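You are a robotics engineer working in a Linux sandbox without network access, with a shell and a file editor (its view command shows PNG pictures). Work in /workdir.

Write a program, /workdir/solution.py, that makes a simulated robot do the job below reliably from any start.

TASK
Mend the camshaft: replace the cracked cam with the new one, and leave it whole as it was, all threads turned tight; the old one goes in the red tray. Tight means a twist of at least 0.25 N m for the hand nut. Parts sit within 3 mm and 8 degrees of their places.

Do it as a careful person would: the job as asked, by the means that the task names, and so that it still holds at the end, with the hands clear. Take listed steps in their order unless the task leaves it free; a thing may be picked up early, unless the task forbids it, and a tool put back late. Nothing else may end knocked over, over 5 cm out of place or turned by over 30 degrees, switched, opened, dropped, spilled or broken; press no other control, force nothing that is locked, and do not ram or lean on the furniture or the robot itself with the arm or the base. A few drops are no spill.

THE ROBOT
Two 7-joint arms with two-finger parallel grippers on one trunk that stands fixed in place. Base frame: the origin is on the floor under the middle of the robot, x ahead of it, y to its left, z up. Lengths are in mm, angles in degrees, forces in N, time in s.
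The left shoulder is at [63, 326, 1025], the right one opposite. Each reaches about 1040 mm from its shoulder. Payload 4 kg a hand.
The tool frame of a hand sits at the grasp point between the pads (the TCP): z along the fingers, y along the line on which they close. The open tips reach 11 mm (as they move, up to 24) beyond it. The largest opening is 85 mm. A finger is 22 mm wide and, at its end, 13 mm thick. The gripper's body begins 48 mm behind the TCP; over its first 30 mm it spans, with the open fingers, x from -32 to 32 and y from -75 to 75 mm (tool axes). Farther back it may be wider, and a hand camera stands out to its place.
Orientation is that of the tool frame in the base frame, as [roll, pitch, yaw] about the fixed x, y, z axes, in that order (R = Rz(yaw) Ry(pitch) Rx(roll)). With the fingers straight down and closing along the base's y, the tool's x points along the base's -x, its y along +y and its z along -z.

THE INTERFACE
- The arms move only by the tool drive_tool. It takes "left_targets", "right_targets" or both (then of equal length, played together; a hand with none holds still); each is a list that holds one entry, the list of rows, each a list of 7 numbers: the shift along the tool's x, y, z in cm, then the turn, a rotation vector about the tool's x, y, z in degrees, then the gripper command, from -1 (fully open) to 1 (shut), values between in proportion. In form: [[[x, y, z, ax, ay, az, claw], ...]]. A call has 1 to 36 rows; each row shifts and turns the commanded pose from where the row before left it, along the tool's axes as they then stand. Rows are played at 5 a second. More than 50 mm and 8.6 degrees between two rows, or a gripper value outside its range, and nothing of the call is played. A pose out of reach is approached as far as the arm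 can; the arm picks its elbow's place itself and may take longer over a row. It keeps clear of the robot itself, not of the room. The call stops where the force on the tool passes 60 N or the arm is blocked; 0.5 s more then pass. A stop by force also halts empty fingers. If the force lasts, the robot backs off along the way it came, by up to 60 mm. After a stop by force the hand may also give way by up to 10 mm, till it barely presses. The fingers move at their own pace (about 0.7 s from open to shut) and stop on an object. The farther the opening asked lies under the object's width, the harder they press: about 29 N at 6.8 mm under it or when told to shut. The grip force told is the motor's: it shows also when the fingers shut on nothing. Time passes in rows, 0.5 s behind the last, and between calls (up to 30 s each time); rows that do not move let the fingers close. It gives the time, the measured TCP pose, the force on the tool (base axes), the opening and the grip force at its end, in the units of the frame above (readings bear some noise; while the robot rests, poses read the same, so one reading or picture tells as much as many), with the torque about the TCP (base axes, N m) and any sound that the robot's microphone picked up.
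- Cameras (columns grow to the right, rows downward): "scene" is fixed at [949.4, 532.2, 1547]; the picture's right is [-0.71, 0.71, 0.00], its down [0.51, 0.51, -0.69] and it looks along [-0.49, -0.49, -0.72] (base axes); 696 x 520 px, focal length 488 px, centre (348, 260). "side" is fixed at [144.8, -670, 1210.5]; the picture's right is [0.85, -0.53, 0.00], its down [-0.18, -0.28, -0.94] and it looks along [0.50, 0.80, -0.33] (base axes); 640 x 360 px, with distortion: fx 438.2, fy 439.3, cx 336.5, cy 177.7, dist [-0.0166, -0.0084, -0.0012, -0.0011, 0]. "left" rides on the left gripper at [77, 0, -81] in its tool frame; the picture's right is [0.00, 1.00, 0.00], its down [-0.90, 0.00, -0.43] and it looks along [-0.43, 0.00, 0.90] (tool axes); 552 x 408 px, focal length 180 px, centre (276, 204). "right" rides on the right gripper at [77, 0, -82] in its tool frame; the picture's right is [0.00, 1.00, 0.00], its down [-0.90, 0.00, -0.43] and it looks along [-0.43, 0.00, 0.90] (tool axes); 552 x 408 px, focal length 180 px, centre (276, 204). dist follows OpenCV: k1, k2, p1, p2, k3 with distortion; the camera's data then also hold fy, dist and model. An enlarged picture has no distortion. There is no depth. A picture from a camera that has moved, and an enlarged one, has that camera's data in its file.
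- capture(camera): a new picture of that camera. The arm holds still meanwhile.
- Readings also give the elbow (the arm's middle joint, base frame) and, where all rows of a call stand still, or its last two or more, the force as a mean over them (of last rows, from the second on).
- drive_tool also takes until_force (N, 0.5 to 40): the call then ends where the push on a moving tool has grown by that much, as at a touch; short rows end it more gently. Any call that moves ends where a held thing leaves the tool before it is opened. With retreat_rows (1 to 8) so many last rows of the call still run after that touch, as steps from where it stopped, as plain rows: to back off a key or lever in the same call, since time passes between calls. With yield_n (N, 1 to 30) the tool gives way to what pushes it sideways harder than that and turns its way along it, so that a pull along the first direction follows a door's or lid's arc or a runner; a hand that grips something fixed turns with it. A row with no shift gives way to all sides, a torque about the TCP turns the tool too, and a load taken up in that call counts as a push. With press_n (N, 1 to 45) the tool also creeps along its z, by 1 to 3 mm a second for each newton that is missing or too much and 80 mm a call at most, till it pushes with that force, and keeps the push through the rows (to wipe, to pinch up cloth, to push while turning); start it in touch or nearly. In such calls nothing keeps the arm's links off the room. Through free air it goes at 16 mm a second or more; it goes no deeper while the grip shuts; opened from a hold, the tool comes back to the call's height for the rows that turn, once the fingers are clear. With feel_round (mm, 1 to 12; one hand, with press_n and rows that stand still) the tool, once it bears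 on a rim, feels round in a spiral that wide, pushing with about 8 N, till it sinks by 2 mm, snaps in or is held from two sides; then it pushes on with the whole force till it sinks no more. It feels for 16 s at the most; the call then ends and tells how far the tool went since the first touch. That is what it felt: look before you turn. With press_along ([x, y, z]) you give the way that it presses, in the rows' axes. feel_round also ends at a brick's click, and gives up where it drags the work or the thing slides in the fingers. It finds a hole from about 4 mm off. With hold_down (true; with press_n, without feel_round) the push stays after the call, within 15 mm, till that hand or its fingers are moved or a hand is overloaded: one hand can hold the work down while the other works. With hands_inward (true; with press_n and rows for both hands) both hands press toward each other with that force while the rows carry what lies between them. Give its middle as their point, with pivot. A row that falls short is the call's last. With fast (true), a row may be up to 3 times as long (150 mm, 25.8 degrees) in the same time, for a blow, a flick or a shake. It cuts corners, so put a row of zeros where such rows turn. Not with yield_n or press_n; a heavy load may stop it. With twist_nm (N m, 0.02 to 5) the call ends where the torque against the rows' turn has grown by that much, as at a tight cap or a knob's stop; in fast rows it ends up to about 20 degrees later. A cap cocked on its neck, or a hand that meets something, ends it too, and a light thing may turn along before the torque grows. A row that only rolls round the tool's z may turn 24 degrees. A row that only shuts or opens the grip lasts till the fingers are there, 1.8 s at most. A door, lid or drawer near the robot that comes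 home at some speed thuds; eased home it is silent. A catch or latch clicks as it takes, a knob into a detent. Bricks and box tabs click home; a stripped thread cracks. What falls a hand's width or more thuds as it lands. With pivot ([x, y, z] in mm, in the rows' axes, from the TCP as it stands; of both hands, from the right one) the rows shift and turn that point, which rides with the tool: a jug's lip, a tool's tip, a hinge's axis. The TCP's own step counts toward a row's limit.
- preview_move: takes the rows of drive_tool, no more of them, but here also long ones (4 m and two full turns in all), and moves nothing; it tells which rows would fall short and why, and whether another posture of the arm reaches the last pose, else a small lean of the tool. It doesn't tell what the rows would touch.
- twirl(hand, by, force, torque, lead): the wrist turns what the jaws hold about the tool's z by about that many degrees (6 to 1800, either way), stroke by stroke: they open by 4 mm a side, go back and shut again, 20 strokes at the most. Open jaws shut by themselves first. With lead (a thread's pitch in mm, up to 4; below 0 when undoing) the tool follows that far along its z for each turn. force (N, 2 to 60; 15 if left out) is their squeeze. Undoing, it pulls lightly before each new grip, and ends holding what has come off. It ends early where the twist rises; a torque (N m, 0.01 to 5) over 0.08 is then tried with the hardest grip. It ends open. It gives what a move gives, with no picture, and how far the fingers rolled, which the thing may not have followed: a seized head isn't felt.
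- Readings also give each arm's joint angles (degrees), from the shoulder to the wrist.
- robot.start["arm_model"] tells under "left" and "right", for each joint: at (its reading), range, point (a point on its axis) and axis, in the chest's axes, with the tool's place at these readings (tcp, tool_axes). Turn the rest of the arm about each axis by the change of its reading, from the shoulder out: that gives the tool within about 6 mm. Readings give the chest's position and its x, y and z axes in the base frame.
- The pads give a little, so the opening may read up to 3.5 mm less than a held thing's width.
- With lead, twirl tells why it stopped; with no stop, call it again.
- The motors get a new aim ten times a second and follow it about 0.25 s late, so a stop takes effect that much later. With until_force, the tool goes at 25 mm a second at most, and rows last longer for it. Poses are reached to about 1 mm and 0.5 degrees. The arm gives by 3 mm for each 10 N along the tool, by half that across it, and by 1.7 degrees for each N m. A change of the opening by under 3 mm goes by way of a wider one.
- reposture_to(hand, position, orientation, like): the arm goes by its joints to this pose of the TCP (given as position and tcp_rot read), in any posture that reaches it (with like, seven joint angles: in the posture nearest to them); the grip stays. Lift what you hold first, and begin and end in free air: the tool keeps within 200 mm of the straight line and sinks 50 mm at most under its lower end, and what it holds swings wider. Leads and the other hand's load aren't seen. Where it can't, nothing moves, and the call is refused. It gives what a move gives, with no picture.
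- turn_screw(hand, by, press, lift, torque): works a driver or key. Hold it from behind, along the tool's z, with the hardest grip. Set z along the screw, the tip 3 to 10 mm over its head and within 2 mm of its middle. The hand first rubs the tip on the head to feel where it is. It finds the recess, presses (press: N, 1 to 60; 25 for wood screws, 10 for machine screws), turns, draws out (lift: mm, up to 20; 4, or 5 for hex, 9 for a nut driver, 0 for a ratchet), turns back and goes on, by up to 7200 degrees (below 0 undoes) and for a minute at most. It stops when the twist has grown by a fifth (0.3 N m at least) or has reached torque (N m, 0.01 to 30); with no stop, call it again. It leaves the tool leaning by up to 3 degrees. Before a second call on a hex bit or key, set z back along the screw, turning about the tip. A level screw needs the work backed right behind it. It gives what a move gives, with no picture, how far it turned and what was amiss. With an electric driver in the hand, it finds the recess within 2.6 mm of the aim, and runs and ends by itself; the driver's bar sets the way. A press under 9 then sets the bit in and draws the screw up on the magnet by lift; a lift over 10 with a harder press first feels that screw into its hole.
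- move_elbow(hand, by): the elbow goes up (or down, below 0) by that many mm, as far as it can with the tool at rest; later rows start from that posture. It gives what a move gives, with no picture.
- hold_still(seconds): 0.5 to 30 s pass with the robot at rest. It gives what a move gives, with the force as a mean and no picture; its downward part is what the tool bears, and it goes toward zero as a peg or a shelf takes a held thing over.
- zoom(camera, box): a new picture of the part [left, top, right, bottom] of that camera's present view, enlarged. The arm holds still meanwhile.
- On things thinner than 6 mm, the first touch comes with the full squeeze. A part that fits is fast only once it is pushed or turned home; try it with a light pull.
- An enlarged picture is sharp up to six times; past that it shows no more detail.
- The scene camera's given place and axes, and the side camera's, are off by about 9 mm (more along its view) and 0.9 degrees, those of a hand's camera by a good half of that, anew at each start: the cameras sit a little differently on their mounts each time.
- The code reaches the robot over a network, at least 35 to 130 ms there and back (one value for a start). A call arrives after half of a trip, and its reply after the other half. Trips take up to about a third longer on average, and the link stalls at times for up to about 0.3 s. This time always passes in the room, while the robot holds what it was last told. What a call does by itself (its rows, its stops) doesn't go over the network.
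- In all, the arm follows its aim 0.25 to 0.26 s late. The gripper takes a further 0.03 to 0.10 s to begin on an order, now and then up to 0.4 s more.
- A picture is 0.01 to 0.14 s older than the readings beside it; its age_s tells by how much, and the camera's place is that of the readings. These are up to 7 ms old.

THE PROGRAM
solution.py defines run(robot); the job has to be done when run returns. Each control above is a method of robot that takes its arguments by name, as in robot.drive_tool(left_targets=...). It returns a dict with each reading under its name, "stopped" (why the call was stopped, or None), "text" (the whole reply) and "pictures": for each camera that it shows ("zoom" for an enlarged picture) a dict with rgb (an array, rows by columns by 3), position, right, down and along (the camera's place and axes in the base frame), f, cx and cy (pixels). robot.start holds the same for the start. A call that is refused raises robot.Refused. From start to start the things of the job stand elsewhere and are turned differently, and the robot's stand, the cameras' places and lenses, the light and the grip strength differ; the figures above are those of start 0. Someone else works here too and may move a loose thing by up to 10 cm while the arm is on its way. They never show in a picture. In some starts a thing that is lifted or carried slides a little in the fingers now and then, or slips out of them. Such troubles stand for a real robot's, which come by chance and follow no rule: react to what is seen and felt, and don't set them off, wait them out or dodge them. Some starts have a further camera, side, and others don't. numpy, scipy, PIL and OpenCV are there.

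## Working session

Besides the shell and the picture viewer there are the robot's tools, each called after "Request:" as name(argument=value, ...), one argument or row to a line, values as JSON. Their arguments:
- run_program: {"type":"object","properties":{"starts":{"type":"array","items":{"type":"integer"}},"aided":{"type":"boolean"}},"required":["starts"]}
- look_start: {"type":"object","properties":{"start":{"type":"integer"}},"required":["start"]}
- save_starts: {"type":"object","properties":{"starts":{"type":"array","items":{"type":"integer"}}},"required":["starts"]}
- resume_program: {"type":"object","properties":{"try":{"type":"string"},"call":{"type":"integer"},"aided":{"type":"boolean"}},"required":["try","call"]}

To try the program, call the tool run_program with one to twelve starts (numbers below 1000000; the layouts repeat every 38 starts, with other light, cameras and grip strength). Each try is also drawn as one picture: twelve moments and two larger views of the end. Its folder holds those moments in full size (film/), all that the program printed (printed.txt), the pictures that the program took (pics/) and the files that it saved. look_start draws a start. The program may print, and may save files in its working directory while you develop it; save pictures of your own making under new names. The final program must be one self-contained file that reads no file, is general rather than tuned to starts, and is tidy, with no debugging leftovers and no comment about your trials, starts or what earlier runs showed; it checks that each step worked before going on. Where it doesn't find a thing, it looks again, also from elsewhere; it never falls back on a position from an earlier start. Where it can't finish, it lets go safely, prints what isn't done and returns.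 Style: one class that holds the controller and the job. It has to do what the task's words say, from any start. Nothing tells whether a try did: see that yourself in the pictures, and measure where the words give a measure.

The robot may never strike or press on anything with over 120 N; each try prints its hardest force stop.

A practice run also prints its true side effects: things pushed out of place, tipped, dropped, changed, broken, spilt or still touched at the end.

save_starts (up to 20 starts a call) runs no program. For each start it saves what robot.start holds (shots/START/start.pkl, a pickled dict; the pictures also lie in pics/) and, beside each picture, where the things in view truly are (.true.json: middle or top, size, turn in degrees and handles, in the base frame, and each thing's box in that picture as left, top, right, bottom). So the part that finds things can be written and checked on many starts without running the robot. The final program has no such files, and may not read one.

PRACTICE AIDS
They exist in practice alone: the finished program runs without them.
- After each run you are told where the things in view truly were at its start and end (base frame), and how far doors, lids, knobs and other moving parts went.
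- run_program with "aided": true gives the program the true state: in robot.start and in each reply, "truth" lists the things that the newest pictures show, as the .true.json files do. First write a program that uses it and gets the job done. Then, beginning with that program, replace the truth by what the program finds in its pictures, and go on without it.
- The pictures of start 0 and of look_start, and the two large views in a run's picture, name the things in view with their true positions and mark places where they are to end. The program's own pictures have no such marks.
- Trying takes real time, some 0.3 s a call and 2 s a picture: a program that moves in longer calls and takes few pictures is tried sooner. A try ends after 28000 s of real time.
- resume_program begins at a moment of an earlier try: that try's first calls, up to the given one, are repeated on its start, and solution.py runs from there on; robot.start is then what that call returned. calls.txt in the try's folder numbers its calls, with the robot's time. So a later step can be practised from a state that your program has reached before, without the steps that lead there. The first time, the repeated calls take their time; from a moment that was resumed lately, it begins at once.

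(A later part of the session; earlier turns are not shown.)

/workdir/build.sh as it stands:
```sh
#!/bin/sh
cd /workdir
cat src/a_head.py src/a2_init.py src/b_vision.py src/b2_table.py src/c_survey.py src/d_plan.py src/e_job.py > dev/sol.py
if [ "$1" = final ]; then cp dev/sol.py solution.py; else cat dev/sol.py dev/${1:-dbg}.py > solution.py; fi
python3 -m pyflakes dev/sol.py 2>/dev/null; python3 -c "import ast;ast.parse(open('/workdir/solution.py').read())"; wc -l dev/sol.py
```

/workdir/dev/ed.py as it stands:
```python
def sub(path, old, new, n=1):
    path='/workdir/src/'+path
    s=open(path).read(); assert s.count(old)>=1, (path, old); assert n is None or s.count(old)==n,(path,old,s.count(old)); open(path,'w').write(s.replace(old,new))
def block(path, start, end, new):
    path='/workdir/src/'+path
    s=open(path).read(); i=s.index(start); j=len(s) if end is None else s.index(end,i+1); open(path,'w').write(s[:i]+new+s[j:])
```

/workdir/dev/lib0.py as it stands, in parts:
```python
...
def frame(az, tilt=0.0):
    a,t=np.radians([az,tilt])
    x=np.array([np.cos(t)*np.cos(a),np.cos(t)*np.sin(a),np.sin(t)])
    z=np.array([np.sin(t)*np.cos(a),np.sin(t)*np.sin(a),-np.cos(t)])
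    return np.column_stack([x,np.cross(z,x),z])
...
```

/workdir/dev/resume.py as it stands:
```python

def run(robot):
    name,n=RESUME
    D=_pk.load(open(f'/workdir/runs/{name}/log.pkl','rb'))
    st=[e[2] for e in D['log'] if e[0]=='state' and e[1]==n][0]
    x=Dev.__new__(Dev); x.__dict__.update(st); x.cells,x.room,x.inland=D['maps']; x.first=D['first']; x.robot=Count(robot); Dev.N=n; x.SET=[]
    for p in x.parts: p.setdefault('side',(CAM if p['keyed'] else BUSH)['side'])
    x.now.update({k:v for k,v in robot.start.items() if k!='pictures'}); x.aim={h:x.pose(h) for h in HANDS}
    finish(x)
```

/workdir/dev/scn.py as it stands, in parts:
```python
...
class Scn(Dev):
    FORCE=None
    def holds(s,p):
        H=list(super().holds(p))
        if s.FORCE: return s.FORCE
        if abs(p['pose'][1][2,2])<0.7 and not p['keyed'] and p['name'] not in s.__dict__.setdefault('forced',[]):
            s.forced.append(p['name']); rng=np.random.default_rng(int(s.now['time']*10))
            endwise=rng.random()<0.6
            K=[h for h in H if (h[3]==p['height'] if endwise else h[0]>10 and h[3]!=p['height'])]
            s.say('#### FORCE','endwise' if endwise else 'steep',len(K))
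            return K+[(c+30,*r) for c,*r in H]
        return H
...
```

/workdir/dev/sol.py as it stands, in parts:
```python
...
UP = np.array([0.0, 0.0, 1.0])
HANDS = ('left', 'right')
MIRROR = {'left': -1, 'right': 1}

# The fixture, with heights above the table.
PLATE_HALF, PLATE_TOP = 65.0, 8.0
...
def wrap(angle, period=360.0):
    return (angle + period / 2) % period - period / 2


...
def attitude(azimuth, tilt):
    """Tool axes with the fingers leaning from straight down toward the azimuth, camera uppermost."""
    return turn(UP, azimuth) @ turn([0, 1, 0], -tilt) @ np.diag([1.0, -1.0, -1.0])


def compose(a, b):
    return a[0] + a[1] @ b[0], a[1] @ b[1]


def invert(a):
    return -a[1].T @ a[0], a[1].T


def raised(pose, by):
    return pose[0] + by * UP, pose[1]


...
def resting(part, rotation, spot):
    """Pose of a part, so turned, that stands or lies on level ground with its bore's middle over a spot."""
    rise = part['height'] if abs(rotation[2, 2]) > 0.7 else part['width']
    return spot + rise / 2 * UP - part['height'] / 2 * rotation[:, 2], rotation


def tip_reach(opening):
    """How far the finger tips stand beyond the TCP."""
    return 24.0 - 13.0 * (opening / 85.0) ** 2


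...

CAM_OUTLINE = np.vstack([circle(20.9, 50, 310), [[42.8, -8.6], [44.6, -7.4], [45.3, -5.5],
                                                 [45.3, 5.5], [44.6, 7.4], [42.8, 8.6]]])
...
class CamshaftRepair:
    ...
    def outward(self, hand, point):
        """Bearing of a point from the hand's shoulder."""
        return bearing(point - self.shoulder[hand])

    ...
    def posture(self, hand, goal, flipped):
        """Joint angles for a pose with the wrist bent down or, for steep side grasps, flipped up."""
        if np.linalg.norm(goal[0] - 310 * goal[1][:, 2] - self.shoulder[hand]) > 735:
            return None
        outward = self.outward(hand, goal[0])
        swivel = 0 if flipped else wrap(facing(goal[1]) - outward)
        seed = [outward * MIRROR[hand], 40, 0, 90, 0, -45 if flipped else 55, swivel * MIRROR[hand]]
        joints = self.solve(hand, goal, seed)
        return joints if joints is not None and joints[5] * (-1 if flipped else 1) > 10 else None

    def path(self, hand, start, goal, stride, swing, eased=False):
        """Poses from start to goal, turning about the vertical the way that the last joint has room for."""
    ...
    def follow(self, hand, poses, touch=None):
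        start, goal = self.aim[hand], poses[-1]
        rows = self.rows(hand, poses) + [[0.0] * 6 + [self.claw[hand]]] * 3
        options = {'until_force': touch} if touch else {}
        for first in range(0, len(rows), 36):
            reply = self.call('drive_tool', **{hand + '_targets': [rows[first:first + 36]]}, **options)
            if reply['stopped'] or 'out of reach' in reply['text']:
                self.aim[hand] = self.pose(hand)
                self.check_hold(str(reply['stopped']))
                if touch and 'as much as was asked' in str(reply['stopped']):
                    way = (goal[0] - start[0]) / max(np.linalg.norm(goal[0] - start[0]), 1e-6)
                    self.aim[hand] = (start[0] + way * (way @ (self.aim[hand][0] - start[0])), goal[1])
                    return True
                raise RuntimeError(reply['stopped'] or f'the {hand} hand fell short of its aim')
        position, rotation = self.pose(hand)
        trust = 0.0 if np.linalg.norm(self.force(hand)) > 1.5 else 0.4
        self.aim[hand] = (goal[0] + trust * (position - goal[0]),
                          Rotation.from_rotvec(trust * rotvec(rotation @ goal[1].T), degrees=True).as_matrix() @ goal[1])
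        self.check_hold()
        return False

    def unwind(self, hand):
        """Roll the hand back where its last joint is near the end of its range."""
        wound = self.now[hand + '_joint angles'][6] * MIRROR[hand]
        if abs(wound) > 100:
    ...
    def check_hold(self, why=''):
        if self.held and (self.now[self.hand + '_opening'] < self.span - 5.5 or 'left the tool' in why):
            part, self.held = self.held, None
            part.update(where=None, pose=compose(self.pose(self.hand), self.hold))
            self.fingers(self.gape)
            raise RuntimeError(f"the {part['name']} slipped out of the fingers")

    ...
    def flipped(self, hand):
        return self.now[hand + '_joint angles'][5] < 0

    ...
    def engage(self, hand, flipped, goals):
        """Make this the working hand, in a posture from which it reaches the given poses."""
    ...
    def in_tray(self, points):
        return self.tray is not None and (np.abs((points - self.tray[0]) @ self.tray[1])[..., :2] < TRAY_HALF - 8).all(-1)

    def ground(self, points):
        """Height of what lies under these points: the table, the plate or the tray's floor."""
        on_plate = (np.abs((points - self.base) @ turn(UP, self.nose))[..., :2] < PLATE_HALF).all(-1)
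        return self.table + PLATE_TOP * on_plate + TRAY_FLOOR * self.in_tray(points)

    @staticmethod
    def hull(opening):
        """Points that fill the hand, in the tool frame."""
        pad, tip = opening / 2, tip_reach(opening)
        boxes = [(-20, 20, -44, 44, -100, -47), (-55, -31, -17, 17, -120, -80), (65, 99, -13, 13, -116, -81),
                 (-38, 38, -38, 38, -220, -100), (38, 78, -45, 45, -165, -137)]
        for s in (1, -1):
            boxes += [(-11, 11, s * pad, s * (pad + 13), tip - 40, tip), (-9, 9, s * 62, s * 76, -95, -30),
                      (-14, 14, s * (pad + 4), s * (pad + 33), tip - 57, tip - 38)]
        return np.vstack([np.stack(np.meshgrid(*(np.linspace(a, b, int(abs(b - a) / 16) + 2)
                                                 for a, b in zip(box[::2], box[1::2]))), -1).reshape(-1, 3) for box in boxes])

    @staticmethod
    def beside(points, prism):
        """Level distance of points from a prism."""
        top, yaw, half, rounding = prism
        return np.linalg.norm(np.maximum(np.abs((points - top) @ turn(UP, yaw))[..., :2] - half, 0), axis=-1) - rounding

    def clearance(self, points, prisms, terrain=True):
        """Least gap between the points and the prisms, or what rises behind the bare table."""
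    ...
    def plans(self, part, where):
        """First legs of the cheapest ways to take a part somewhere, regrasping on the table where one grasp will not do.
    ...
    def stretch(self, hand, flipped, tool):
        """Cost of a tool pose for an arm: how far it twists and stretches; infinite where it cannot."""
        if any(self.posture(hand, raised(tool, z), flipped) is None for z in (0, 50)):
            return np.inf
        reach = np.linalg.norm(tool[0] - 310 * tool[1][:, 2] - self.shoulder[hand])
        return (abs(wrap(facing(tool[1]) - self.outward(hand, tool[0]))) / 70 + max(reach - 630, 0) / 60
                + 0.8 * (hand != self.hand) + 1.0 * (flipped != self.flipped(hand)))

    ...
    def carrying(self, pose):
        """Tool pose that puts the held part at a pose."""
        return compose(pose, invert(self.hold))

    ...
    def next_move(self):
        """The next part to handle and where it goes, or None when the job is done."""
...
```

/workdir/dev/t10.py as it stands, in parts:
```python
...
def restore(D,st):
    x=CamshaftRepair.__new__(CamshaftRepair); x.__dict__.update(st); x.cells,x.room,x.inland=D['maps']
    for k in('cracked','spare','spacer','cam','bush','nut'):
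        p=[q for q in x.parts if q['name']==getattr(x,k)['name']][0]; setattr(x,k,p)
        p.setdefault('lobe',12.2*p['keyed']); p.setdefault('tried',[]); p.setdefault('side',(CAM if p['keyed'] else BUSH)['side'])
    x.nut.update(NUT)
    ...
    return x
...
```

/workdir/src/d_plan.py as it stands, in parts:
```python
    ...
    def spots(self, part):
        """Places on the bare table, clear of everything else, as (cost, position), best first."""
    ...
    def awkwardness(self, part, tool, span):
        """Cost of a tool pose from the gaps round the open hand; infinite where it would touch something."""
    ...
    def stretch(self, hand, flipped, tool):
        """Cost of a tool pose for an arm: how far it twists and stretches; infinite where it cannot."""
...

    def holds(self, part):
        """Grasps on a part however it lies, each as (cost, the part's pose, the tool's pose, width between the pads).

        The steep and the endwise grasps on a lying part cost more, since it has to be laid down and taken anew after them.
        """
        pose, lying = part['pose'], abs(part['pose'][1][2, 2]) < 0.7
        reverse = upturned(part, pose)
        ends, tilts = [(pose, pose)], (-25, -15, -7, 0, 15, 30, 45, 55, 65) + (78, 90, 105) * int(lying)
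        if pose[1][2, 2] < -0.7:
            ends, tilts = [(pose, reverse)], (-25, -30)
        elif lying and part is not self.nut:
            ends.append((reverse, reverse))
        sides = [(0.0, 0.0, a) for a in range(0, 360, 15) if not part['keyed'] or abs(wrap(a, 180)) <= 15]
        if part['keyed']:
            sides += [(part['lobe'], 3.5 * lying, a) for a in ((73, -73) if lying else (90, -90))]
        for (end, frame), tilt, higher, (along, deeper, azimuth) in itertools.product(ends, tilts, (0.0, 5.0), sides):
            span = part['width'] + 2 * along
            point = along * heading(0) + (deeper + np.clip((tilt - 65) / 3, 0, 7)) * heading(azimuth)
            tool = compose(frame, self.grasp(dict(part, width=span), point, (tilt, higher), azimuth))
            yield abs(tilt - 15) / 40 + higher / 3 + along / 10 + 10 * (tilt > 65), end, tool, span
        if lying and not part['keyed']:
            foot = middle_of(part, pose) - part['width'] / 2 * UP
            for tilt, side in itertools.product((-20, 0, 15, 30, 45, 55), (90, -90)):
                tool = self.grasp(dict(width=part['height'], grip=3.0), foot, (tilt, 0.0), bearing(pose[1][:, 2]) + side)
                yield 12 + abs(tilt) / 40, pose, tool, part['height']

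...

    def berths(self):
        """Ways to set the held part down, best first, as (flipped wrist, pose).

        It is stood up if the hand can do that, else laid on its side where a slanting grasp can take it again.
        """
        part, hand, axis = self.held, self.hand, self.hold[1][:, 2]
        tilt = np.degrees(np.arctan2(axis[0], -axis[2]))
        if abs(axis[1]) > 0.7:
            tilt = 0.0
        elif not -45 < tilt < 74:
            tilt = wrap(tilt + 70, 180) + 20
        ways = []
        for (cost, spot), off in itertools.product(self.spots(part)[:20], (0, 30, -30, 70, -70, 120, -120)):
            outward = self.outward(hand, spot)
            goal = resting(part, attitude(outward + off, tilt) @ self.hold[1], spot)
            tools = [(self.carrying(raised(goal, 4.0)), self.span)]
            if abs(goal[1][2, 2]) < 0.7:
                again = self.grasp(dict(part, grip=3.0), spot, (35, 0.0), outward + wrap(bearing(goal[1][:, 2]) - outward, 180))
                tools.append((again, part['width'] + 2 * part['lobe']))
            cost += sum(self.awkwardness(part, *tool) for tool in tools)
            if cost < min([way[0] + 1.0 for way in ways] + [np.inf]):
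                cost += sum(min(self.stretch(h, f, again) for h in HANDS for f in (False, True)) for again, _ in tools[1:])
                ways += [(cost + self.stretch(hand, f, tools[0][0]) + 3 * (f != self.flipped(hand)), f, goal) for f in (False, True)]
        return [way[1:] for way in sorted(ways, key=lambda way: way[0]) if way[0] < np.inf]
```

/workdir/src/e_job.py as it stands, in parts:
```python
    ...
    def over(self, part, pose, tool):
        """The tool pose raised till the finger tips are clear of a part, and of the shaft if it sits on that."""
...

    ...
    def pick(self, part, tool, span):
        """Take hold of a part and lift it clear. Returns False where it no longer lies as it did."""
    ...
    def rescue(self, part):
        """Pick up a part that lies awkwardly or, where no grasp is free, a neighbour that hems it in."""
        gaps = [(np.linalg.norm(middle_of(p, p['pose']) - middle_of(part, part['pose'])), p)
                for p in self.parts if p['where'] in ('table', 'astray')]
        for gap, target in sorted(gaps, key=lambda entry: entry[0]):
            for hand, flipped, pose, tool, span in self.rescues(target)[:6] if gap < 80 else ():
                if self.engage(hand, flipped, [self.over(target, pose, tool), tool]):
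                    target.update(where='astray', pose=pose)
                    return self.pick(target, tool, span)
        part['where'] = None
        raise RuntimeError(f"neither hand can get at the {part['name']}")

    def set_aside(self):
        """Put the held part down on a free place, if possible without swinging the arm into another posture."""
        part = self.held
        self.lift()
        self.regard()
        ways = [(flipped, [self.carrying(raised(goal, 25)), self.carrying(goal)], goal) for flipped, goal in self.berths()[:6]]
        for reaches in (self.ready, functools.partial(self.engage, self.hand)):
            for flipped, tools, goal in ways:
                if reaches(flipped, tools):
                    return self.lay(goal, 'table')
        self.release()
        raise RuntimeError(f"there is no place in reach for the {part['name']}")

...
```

View /workdir/runs/022_start100/film.png

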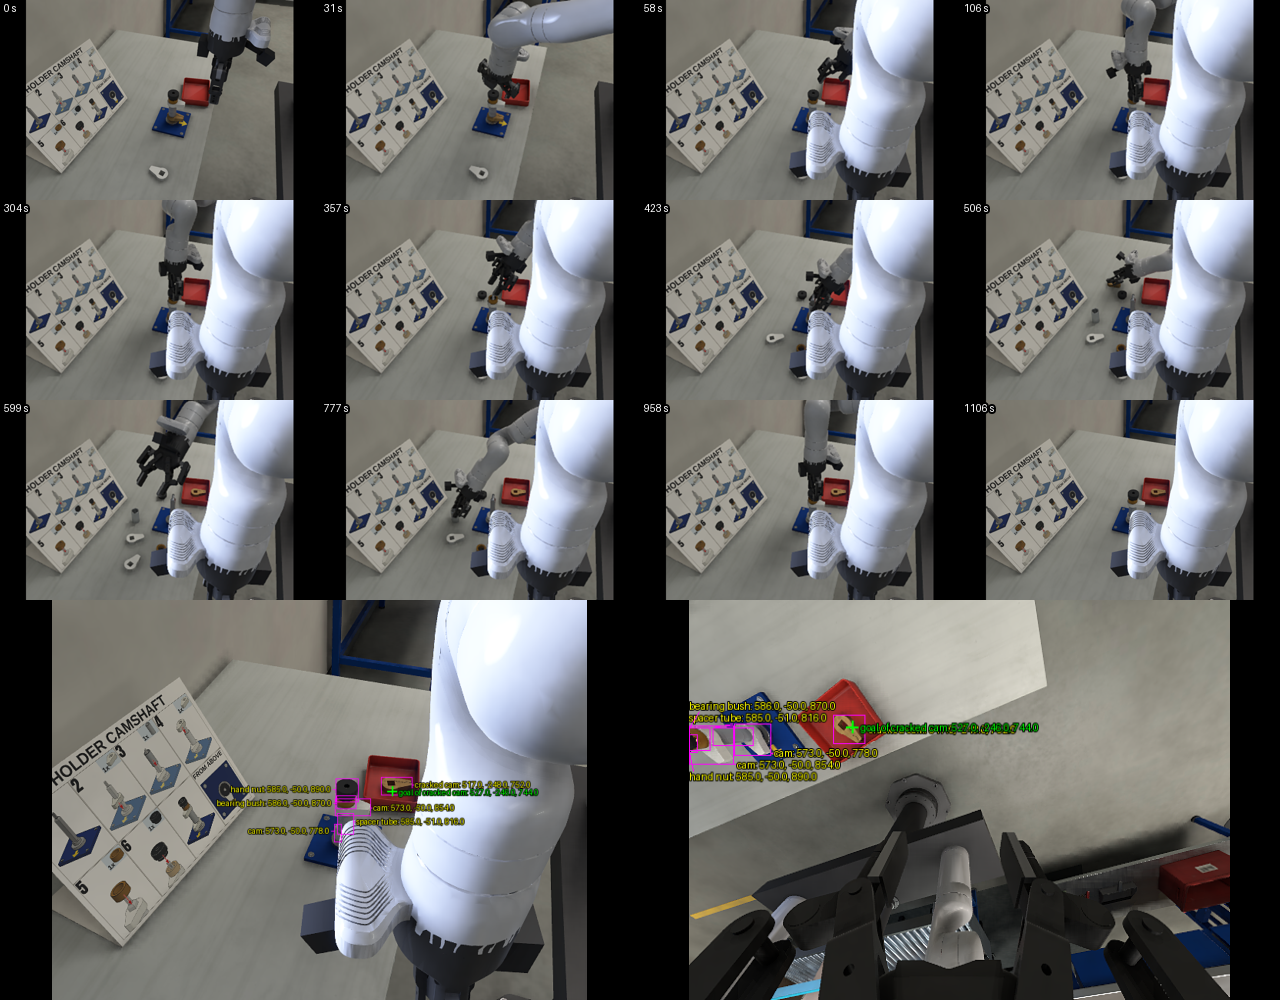

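```bash
cd /workdir && sed -n '180,187p;200,206p' runs/022_start100/calls.txt | cut -c1-420; python3 - <<'E'
import pickle,numpy as np
np.set_printoptions(precision=1,suppress=True)
S=pickle.load(open('/workdir/shots/0/start.pkl','rb'))
a=S['arm_model']['right']
for k in a: print(k,np.array(a[k]) if k!='range' else a[k])
E
```

```text
180 604.0 s zoom
181 605.9 s drive_tool
182 608.6 s drive_tool
183 610.2 s drive_tool
184 611.7 s drive_tool
185 613.9 s drive_tool
186 614.2 s preview_move
187 616.8 s drive_tool
200 676.8 s drive_tool
201 676.8 s zoom
202 678.7 s drive_tool
203 681.8 s drive_tool
204 683.6 s preview_move
205 684.7 s drive_tool
206 686.9 s drive_tool
at [ 31.9   6.3  -3.   76.9   0.3  96.8 145.2]
range [[-175.0, 175.0], [-126.0, 126.0], [-175.0, 175.0], [2.0, 145.0], [-175.0, 175.0], [-117.0, 117.0], [-175.0, 175.0]]
point [[  60.  -330.  -128.4]
 [  62.8 -334.6    0. ]
 [  85.9 -327.7  209.1]
 [ 101.9 -310.2  418.2]
 [ 268.1 -186.7  442.8]
 [ 354.3 -126.4  455.3]
 [ 354.2 -126.2  287.9]]
axis [[ 0.   0.   1. ]
 [-0.5  0.8  0. ]
 [-0.1 -0.1 -1. ]
 [-0.6  0.8  0. ]
 [-0.8 -0.6 -0.1]
 [-0.6  0.8  0. ]
 [ 0.  -0.   1. ]]
slides [False False False False False False False]
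tcp [ 354.2 -126.2  145.8]
tool_axes [[-1. -0.  0.]
 [-0.  1.  0.]
 [ 0.  0. -1.]]
```

```bash
cd /workdir && grep -l "was blocked" runs/*/trace.txt; grep -h "was blocked" runs/*/trace.txt | grep " stop " | cut -c1-200; ls runs/022_start100/film | head -20; cat res.sh dev/res.sh 2>/dev/null; cat dev/t10.py
```

```text
runs/022_start100/trace.txt
[682 #203]   stop stopped in row 10 (right hand): the arm was blocked (hand on something outside) [669.  189.1 784.3] [0.4, 0.5, 0.1] 62.6 
00_0s.png
01_31s.png
02_58s.png
03_106s.png
04_304s.png
05_357s.png
06_423s.png
07_506s.png
08_599s.png
09_777s.png
10_958s.png
11_1106s.png
#!/bin/sh
cd /workdir; ./build.sh; cat dev/resume.py >> solution.py; echo "RESUME=('$1',$2)" >> solution.py
import pickle,sys,time,numpy as np
sys.path.insert(0,'/workdir/dev')
from sol import *
np.set_printoptions(precision=1,suppress=True,linewidth=200)
def restore(D,st):
    x=CamshaftRepair.__new__(CamshaftRepair); x.__dict__.update(st); x.cells,x.room,x.inland=D['maps']
    for k in('cracked','spare','spacer','cam','bush','nut'):
        p=[q for q in x.parts if q['name']==getattr(x,k)['name']][0]; setattr(x,k,p)
        p.setdefault('lobe',12.2*p['keyed']); p.setdefault('tried',[]); p.setdefault('side',(CAM if p['keyed'] else BUSH)['side'])
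    x.nut.update(NUT)
    if x.held: x.held=[q for q in x.parts if q['name']==x.held['name']][0]
    return x
if __name__=='__main__':
  for run in sys.argv[1:]:
    D=pickle.load(open(f'/workdir/runs/{run}/log.pkl','rb')); L=D['log']
    x=restore(D,D['end']); x.fixture={}
    P={p['name']:p for p in x.parts}
    ov=[e for e in L if e[0]=='over'][0][2]
    tone=np.median(ov[0]['rgb'].reshape(-1,3),axis=0)+10.; x.tone={h:tone for h in HANDS}
    out=[];t=time.time()
    for e in L:
        if e[0]=='held':
            r=x.fit_held(e[2],P[e[3]],e[4],e[5])
        elif e[0]=='rest':
            r=x.fit_resting(e[2],P[e[3]],e[4],*e[5])
            if e[2]['camera']==ov[0]['camera'] and not x.has_colour(e[2],P[e[3]],r[0]): print('colour',e[1],e[3])
        else: continue
        d=np.linalg.norm(r[0][0]-e[-1][0][0]); a=np.linalg.norm(rotvec(r[0][1]@e[-1][0][1].T))
        if d>0.5 or a>1 or abs(r[1]-e[-1][1])>0.04: print(run,e[0],e[1],e[3],round(d,1),round(a,1),round(r[1],2),round(e[-1][1],2))
    print(run,'fits',round(time.time()-t,1))
    states=[e for e in L if e[0]=='state']
    for e in L:
        if e[0]=='over':
            st=[s for s in states if s[1]<=e[1]][-1][2]
            y=restore(D,st if st['base'] is not None else states[1][2]); 
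            y.tone=x.tone
            if st['base'] is None: y.spare['where']=None
            part=[p for p in y.parts if p['where'] is None][0]
            t=time.time(); f=sorted((c for v in e[2] for c in y.likely_places(v,part)),key=lambda c:-c[0])
            print('  ',part['name'],round(time.time()-t,1),len(f),[(round(s,2),(p[0]-y.base).round().tolist(),round(p[1][2,2])) for s,p in f if not y.taken(part,p)][:5])
```

```bash
cd /workdir && cat > /tmp/e2.py <<'E'
import sys; sys.path.insert(0,'/workdir/dev')
from ed import *
block('a2_init.py','    @staticmethod\n    def hull(','    @staticmethod\n    def beside(','''    @staticmethod
    def hull(opening):
        """Points that fill the hand and cover the wrist, in the tool frame."""
        pad, tip = opening / 2, tip_reach(opening)
        boxes = [(-20, 20, -44, 44, -100, -47), (-55, -31, -17, 17, -120, -80), (65, 99, -13, 13, -116, -81),
                 (-38, 38, -38, 38, -150, -100), (38, 78, -45, 45, -165, -137)]
        for s in (1, -1):
            boxes += [(-11, 11, s * pad, s * (pad + 13), tip - 40, tip), (-9, 9, s * 62, s * 76, -95, -30),
                      (-14, 14, s * (pad + 4), s * (pad + 33), tip - 57, tip - 38)]
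        return np.vstack([lattice(box) for box in boxes] + [WRIST_HULL])

''')
sub('a_head.py','''CAM_OUTLINE =''','''def lattice(box):
    """Points that fill a box, given by its limits in x, y and z."""
    sides = (np.linspace(a, b, int(abs(b - a) / 16) + 2) for a, b in zip(box[::2], box[1::2]))
    return np.stack(np.meshgrid(*sides), -1).reshape(-1, 3)


def wrist_hull():
    """Points over the flange and the ball of the wrist, in the tool frame."""
    points = lattice((-95, 95, -95, 95, -WRIST - 95, -155))
    ball = np.linalg.norm(points + WRIST * UP, axis=1)
    flange = (np.linalg.norm(points[:, :2], axis=1) < 55) & (points[:, 2] > -230)
    return points[flange | ((ball > 80) & (ball < 96))]


WRIST_HULL = wrist_hull()
CAM_OUTLINE =''')
sub('a_head.py','''MIRROR = {'left': -1, 'right': 1}
''','''MIRROR = {'left': -1, 'right': 1}
WRIST = 310.0  # from the TCP back to the middle of the wrist
''')
sub('a2_init.py','goal[0] - 310 * goal[1][:, 2]','goal[0] - WRIST * goal[1][:, 2]')
sub('d_plan.py','tool[0] - 310 * tool[1][:, 2]','tool[0] - WRIST * tool[1][:, 2]')
sub('a2_init.py','''        self.check_hold()
        return False
''','''        self.check_hold()
        if np.linalg.norm(position - goal[0]) > 10:
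            self.aim[hand] = (position, rotation)
            raise RuntimeError(f'the {hand} arm is held up')
        return False
''')
E
python3 /tmp/e2.py && ./build.sh && cat > dev/t23.py <<'E'
import sys,pickle,glob,time; sys.path.insert(0,'/workdir/dev')
from t10 import *
import sol
from multiprocessing import Pool
W=sol.WRIST_HULL
def one(run):
    try: D=pickle.load(open(run+'/log.pkl','rb'))
    except Exception: return run,[]
    out=[]
    for e in D['log']:
        if e[0]!='state' or e[2]['base'] is None: continue
        x=restore(D,e[2])
        if x.tray is None or x.held or any(p['where'] in(None,'astray') for p in x.parts): continue
        part,where=x.next_move(); r=[]
        for w in (W[(np.abs(W[:,:2]).max(1)<39)&(W[:,2]>-220)],W):
            sol.WRIST_HULL=w; t=time.time(); p=next(x.plans(part,where),None); r.append(p and (p[0],p[1],p[2],round(p[3]),str(p[4]),(p[5][0]-x.base).round().tolist(),round(p[6])))
        if r[0]!=r[1] or r[1] is None: out.append(f"#{e[1]} {part['name']} {where} {r[0]} -> {r[1]} {time.time()-t:.1f}s")
    return run,out
if __name__=='__main__':
    print(len(W))
    for run,o in Pool(2).imap(one,sorted(r for a in sys.argv[1:] for r in glob.glob('/workdir/runs/'+a))):
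        for l in o: print(run[-8:],l,flush=True)
E
time python3 dev/t23.py '022_*'
```

```text
1491 dev/sol.py
582
start100 #152 new cam shaft ('left', False, (0, 0.0), -11, 'table', [84.0, 240.0, 0.0], -110) -> ('left', False, (15, 0.0), -11, 'table', [-96.0, 168.0, 0.0], -130) 0.8s
start100 #171 new cam shaft ('right', True, (55, 0.0), 70, 'shaft', [0.0, 0.0, 30.0], 0) -> ('right', True, (55, 0.0), 50, 'shaft', [0.0, 0.0, 30.0], -20) 1.3s
start100 #195 new cam shaft ('right', True, (55, 0.0), 70, 'shaft', [0.0, 0.0, 30.0], 0) -> ('right', True, (55, 0.0), 50, 'shaft', [0.0, 0.0, 30.0], -20) 1.0s
start103 #74 bearing bush table ('left', False, (30, 0.0), 330, 'table', [144.0, -36.0, 0.0], 340) -> ('left', False, (30, 0.0), 330, 'table', [144.0, 36.0, 0.0], 340) 0.4s
start104 #72 bearing bush table ('left', False, (30, 0.0), -30, 'table', [144.0, -24.0, 0.0], -20) -> ('left', False, (30, 0.0), -30, 'table', [132.0, -84.0, 0.0], -30) 0.6s
real	2m37.637s
user	4m54.630s
sys	0m6.793s
```

```bash
cd /workdir && cat dev/t19.py
```

```text
import sys,glob; sys.path.insert(0,'/workdir/dev')
from t10 import *
rng=np.random.default_rng(1)
tot={}
for run in sys.argv[2:]:
    D=pickle.load(open(f'/workdir/runs/{run}/log.pkl','rb'))
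    states=[e[2] for e in D['log'] if e[0]=='state']
    st=[s for s in states if s['cracked']['where']=='tray'][0]; t=time.time()
    for n in range(int(sys.argv[1])):
        x=restore(D,pickle.loads(pickle.dumps(st))); x.fixture={}; x.held=None
        part=[x.spacer,x.spacer,x.spacer,x.cam,x.bush,x.nut][rng.integers(6)]
        while True:
            R=turn(UP,rng.uniform(0,360))@part['side']
            spot=x.base+heading(rng.uniform(0,360))*rng.uniform(40,300); spot[2]=x.ground(spot)
            pose=resting(part,R,spot)
            pts=np.vstack([contour(part['outline'],3.)[0]+z*UP for z in np.linspace(0,part['height'],5)])@R.T+pose[0]
            if x.clearance(pts+1.0*UP,x.obstacles(but=part),terrain=False)>0 and x.charted(x.inland,spot[None])[0]>10: break
        part.update(where='astray',pose=pose,tried=[])
        w=x.rescues(part); b=None; res='direct'
        if not w:
            res='none'
            for p in x.parts:
                if p['where']=='table' and np.linalg.norm(middle_of(p,p['pose'])-middle_of(part,pose))<80 and x.rescues(p): p['where']='hand'; res='neighbour'
            w=x.rescues(part) if res=='neighbour' else []
        steps=0; log=[]
        while w and steps<4:
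            hand,f,end,tool,span=w[0]; x.hand=hand; part['tried'].append(tool[1]); x.held=part; x.hold=compose(invert(tool),end); x.span=span; part['where']='hand'
            b=x.berths(); x.held=None; steps+=1; log.append((hand,f,tool[1][:,2].round(2).tolist(),span,x.hold[1][:,2].round(2).tolist(),b and ((b[0][1][0]-x.base).round().tolist(),b[0][1][1][:,2].round(2).tolist())))
            if not b or b[0][1][1][2,2]>0.7: break
            part.update(where='astray',pose=b[0][1]); w=x.rescues(part); res='two' if steps==1 else 'more'
        res=('none' if not steps else 'stuck') if not w or steps==4 else res if b else 'noberth'
        k=tot.setdefault(part['name'],{}); k[res]=k.get(res,0)+1
        if res in('none','noberth','stuck','more'): print('  ',part['name'],(spot-x.base)@turn(UP,x.nose+180),'axis',round(wrap(bearing(R[:,2])-x.nose,180)),'inland',x.charted(x.inland,spot[None])[0].round(),'tray' if x.in_tray(spot) else '',res,*log,sep='\n      ' if 0 else ' ')
    print(run,x.base,round(time.time()-t),flush=True)
print(tot)
```

```bash
cd /workdir && sed 's/^rng=np.random.default_rng(1)/import sol; W=sol.WRIST_HULL; sol.WRIST_HULL=W[(np.abs(W[:,:2]).max(1)<39)\&(W[:,2]>-220)]\nrng=np.random.default_rng(1)/' dev/t19.py > dev/t19b.py
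R="022_start100 022_start103 022_start104 022_start106 022_start110"
(timeout 560 python3 dev/t19.py 20 $R > /tmp/a.txt 2>&1 &) ; timeout 560 python3 dev/t19b.py 20 $R > /tmp/b.txt 2>&1; sleep 15; cut -c1-150 /tmp/a.txt; echo; cut -c1-150 /tmp/b.txt
```

```text
   spacer tube [ 43.6 -25.    8. ] axis 41 inland 164.0  more ('right', False, [-0.22, 0.26, -0.94], 60.0, [-0.0, 1.0, -0.0], ([55.0, -220.0, 15.0], [
   hand nut [ 11.  -94.4   0. ] axis 88 inland 148.0  stuck ('right', False, [-0.26, 0.01, -0.97], 42.0, [1.0, -0.0, -0.0], ([72.0, -129.0, 21.0], [0.
022_start100 [584.9 -50.4 739.4] 128
   upper cam [103.2  -2.4   0. ] axis -19 inland 152.0  stuck ('left', False, [0.24, -0.09, -0.97], 66.4, [0.97, -0.0, 0.26], ([148.0, 50.0, 21.0], [0
   bearing bush [ -62.9 -158.     0. ] axis -30 inland 68.0  none
   upper cam [-37.3 -31.5   8. ] axis -79 inland 108.0  none
   hand nut [237.  -70.1   0. ] axis -15 inland 38.0  none
022_start103 [635.3  50.4 741.7] 131
   hand nut [-62.4  14.    8. ] axis 40 inland 80.0  more ('left', False, [0.17, -0.2, -0.97], 24.0, [0.0, -1.0, -0.0], ([75.0, 125.0, 21.0], [0.78, 0
022_start104 [485.3   0.5 740.3] 191

   spacer tube [ 43.6 -25.    8. ] axis 41 inland 164.0  more ('right', False, [-0.22, 0.26, -0.94], 60.0, [-0.0, 1.0, -0.0], ([55.0, -220.0, 15.0], [
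   hand nut [ 11.  -94.4   0. ] axis 88 inland 148.0  stuck ('right', False, [-0.26, 0.01, -0.97], 42.0, [1.0, -0.0, -0.0], ([72.0, -129.0, 21.0], [0.
022_start100 [584.9 -50.4 739.4] 129
   upper cam [103.2  -2.4   0. ] axis -19 inland 152.0  stuck ('left', False, [0.24, -0.09, -0.97], 66.4, [0.97, -0.0, 0.26], ([148.0, 50.0, 21.0], [0
   bearing bush [ -62.9 -158.     0. ] axis -30 inland 68.0  none
   upper cam [-37.3 -31.5   8. ] axis -79 inland 108.0  none
   hand nut [237.  -70.1   0. ] axis -15 inland 38.0  none
022_start103 [635.3  50.4 741.7] 126
022_start104 [485.3   0.5 740.3] 184
```

```bash
sleep 100; grep -v "^022" /tmp/a.txt | cut -c1-700
```

```text
   spacer tube [ 43.6 -25.    8. ] axis 41 inland 164.0  more ('right', False, [-0.22, 0.26, -0.94], 60.0, [-0.0, 1.0, -0.0], ([55.0, -220.0, 15.0], [0.97, -0.26, 0.0])) ('right', False, [0.27, 0.02, -0.96], 30.0, [0.97, 0.0, 0.26], ([59.0, -245.0, 15.0], [0.82, 0.58, -0.0])) ('right', False, [0.35, 0.24, -0.91], 30.0, [0.91, -0.0, -0.42], ([84.0, 216.0, 0.0], [0.0, 0.0, 1.0]))
   hand nut [ 11.  -94.4   0. ] axis 88 inland 148.0  stuck ('right', False, [-0.26, 0.01, -0.97], 42.0, [1.0, -0.0, -0.0], ([72.0, -129.0, 21.0], [0.96, -0.28, 0.0])) ('right', False, [0.0, 0.0, -1.0], 42.0, [1.0, 0.0, -0.0], ([75.0, -140.0, 21.0], [0.72, 0.69, 0.0])) ('right', False, [-0.0, 0.0, -1.0], 42.0, [1.0, 0.0, -0.0], ([72.0, -129.0, 21.0], [0.96, -0.28, 0.0])) ('right', False, [0.0, 0.0, -1.0], 24.0, [0.0, -1.0, -0.0], ([96.0, -133.0, 21.0], [-0.99, 0.11, 0.0]))
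   upper cam [103.2  -2.4   0. ] axis -19 inland 152.0  stuck ('left', False, [0.24, -0.09, -0.97], 66.4, [0.97, -0.0, 0.26], ([148.0, 50.0, 21.0], [0.95, -0.3, -0.0])) ('left', False, [0.25, -0.08, -0.97], 66.4, [0.97, 0.0, 0.26], ([148.0, 50.0, 21.0], [0.95, -0.3, -0.0])) ('left', False, [0.25, -0.08, -0.97], 66.4, [0.97, 0.0, 0.26], ([148.0, 50.0, 21.0], [0.95, -0.3, -0.0])) ('left', False, [0.25, -0.08, -0.97], 66.4, [0.97, 0.0, 0.26], ([148.0, 50.0, 21.0], [0.95, -0.3, -0.0]))
   bearing bush [ -62.9 -158.     0. ] axis -30 inland 68.0  none
   upper cam [-37.3 -31.5   8. ] axis -79 inland 108.0  none
   hand nut [237.  -70.1   0. ] axis -15 inland 38.0  none
   hand nut [-62.4  14.    8. ] axis 40 inland 80.0  more ('left', False, [0.17, -0.2, -0.97], 24.0, [0.0, -1.0, -0.0], ([75.0, 125.0, 21.0], [0.78, 0.62, 0.0])) ('left', False, [-0.16, 0.2, -0.97], 42.0, [1.0, -0.0, -0.0], ([125.0, 94.0, 21.0], [0.59, -0.81, 0.0])) ('left', False, [-0.06, 0.48, -0.88], 42.0, [0.91, 0.0, -0.42], ([132.0, 84.0, 0.0], [-0.0, -0.0, 1.0]))
```

```bash
cd /workdir && cat > /tmp/e3.py <<'E'
import sys; sys.path.insert(0,'/workdir/dev')
from ed import *
sub('d_plan.py','''    def holds(self, part):
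        """Grasps''','''    def holds(self, part, only=None):
        """Grasps''')
sub('d_plan.py','itertools.product(ends, tilts, (0.0, 5.0), sides)','itertools.product(ends, only or tilts, (0.0, 5.0), sides)')
sub('d_plan.py','''        if lying and not part['keyed']:
            foot''','''        if lying and not part['keyed'] and not only:
            foot''')
block('d_plan.py','    def berths(self',None,'''    def retaking(self, part, pose):
        """Cost of taking a part that lies so with a slanting grasp, from which it can be stood up."""
        grasps = [(self.awkwardness(part, tool, span), tool) for _, _, tool, span in self.holds(dict(part, pose=pose), (55,))
                  if tool[1][2, 2] < -0.7 and abs(tool[1][2, 1]) < 0.14]
        return min((cost + self.stretch(h, f, tool) for cost, tool in grasps if cost < np.inf
                    for h in HANDS for f in (False, True)), default=np.inf)

    def berths(self):
        """Ways to set the held part down, best first, as (flipped wrist, pose).

        It is stood up if the hand can do that, else laid on its side where it can be taken again.
        """
        part, hand, axis = self.held, self.hand, self.hold[1][:, 2]
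        tilt = np.degrees(np.arctan2(axis[0], -axis[2]))
        if abs(axis[1]) > 0.7:
            tilt = 0.0
        elif not -45 < tilt < 74:
            tilt = wrap(tilt + 70, 180) + 20
        ways = []
        for (cost, spot), off in itertools.product(self.spots(part)[:20], (0, 30, -30, 70, -70, 110, -110, 150, -150)):
            goal = resting(part, attitude(self.outward(hand, spot) + off, tilt) @ self.hold[1], spot)
            tool, bound = self.carrying(raised(goal, 4.0)), min([way[0] + 1.0 for way in ways] + [np.inf])
            cost += self.awkwardness(part, tool, self.span)
            if cost < bound:
                costs = [cost + self.stretch(hand, f, tool) + 3 * (f != self.flipped(hand)) for f in (False, True)]
                again = self.retaking(part, goal) if min(costs) < bound and abs(goal[1][2, 2]) < 0.7 else 0.0
                ways += [(c + again, f, goal) for c, f in zip(costs, (False, True)) if c < bound]
        return [way[1:] for way in sorted(ways, key=lambda way: way[0]) if way[0] < np.inf]
''')
E
python3 /tmp/e3.py && ./build.sh
sed -i 's/def holds(s,p):/def holds(s,p,only=None):\n        if only: return super().holds(p,only)/' dev/scn.py
(timeout 570 python3 dev/t19.py 20 022_start100 022_start103 022_start104 > /tmp/a.txt 2>&1 &) ; timeout 570 python3 dev/t19.py 20 022_start106 022_start110 022_start102 > /tmp/b.txt 2>&1; sleep 5; cut -c1-600 /tmp/a.txt; echo; cut -c1-600 /tmp/b.txt
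```

```text
1495 dev/sol.py
   spacer tube [ 43.6 -25.    8. ] axis 41 inland 164.0  noberth ('right', False, [-0.22, 0.26, -0.94], 60.0, [-0.0, 1.0, -0.0], [])
022_start100 [584.9 -50.4 739.4] 129
   bearing bush [ -62.9 -158.     0. ] axis -30 inland 68.0  none
   upper cam [-37.3 -31.5   8. ] axis -79 inland 108.0  none
   hand nut [237.  -70.1   0. ] axis -15 inland 38.0  none
022_start103 [635.3  50.4 741.7] 130

   upper cam [-107.7   64.8    0. ] axis -44 inland 36.0  none
   spacer tube [-131.4   90.3    0. ] axis -31 inland 11.0  noberth ('left', False, [0.08, -0.33, -0.94], 60.0, [-0.0, 1.0, -0.0], [])
   bearing bush [ -0.6 122.4   0. ] axis 14 inland 142.0  noberth ('right', True, [0.46, 0.78, -0.42], 36.0, [-0.42, -0.0, -0.91], [])
022_start106 [412.7 484.6 739.3] 148
   upper cam [175.3 -42.5   0. ] axis -63 inland 30.0  none
   upper cam [-37.4 -31.3   8. ] axis -80 inland 108.0  none
   upper cam [84. 47.  0.] axis -83 inland 135.0  none
022_start110 [ 635.2 -100.2  739.7] 81
   spacer tube [  88.6 -240.3    4. ] axis 46 inland 133.0 tray none
   spacer tube [ 90.6 -11.8   0. ] axis -68 inland 20.0  none
   upper cam [ 74.3 288.4   0. ] axis -57 inland 32.0  none
022_start102 [585.3  49.6 740.3] 138
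{'spacer tube': {'direct': 16, 'noberth': 1, 'two': 7, 'none': 2, 'neighbour': 1}, 'upper cam': {'none': 5, 'direct': 7}, 'bearing bush': {'two': 3, 'direct': 5, 'noberth': 1}, 'hand nut': {'direct': 10, 'two': 2}}
```

```bash
cd /workdir && cat > /tmp/e4.py <<'E'
import sys; sys.path.insert(0,'/workdir/dev')
from ed import *
sub('d_plan.py','self.holds(dict(part, pose=pose), (55,))','self.holds(dict(part, pose=pose), (55, 65))')
sub('d_plan.py','''    def berths(self):
        """Ways to set the held part down, best first, as (flipped wrist, pose).''','''    def berths(self, part, hand, hold, span):
        """Ways to set down a part that sits so in this hand, best first, as (flipped wrist, pose).''')
sub('d_plan.py','''        part, hand, axis = self.held, self.hand, self.hold[1][:, 2]
''','''        axis = hold[1][:, 2]
''')
sub('d_plan.py','''tilt) @ self.hold[1], spot)
            tool, bound = self.carrying(raised(goal, 4.0)), min(''','''tilt) @ hold[1], spot)
            tool, bound = compose(raised(goal, 4.0), invert(hold)), min(''')
sub('d_plan.py','self.awkwardness(part, tool, self.span)','self.awkwardness(part, tool, span)')
sub('e_job.py','''        ways = [(flipped, [self.carrying(raised(goal, 25)), self.carrying(goal)], goal) for flipped, goal in self.berths()[:6]]
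        for reaches in (self.ready, functools.partial(self.engage, self.hand)):
            for flipped, tools, goal in ways:
                if reaches(flipped, tools):
''','''        berths = self.berths(part, self.hand, self.hold, self.span)[:6]
        for reaches in (self.ready, functools.partial(self.engage, self.hand)):
            for flipped, goal in berths:
                if reaches(flipped, [self.carrying(raised(goal, 25)), self.carrying(goal)]):
''')
sub('e_job.py','''                if self.engage(hand, flipped, [self.over(target, pose, tool), tool]):
                    target.update(where='astray', pose=pose)
                    return self.pick(target, tool, span)
''','''                if (self.berths(target, hand, compose(invert(tool), pose), span)
                        and self.engage(hand, flipped, [self.over(target, pose, tool), tool])):
                    target.update(where='astray', pose=pose)
                    return self.pick(target, tool, span)
                target['tried'].append(tool[1])
''')
s=open('/workdir/dev/t19.py').read()
s=s.replace("hand,f,end,tool,span=w[0];","hand,f,end,tool,span=next((v for v in w[:6] if x.berths(part,v[0],compose(invert(v[3]),v[2]),v[4])),w[0]);").replace("b=x.berths();","b=x.berths(part,hand,x.hold,span);")
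open('/workdir/dev/t19.py','w').write(s)
E
python3 /tmp/e4.py && ./build.sh
(timeout 570 python3 dev/t19.py 20 022_start100 022_start103 > /tmp/a.txt 2>&1 &) ; timeout 570 python3 dev/t19.py 20 022_start106 022_start110  > /tmp/b.txt 2>&1; sleep 45; cut -c1-600 /tmp/a.txt; echo; cut -c1-600 /tmp/b.txt
```

```text
1497 dev/sol.py
Still running in the background as job /tmp/bash_jobs.1000/2221fb98f59c (pid 2590).
```

```bash
cat /tmp/bash_jobs.1000/2221fb98f59c/stdout
```

```text
1497 dev/sol.py
022_start100 [584.9 -50.4 739.4] 415
022_start104 [485.3   0.5 740.3] 215
{'spacer tube': {'two': 6, 'direct': 21, 'noberth': 1}, 'upper cam': {'direct': 4, 'neighbour': 1, 'two': 4, 'none': 1}, 'hand nut': {'direct': 8, 'two': 4, 'none': 1}, 'bearing bush': {'direct': 5, 'two': 3, 'none': 1}}

   upper cam [-107.7   64.8    0. ] axis -44 inland 36.0  none
022_start106 [412.7 484.6 739.3] 403
```

```bash
cd /workdir && pkill -f t19; ./build.sh && echo "DROPS=3" >> solution.py
```

```text
1497 dev/sol.py
```

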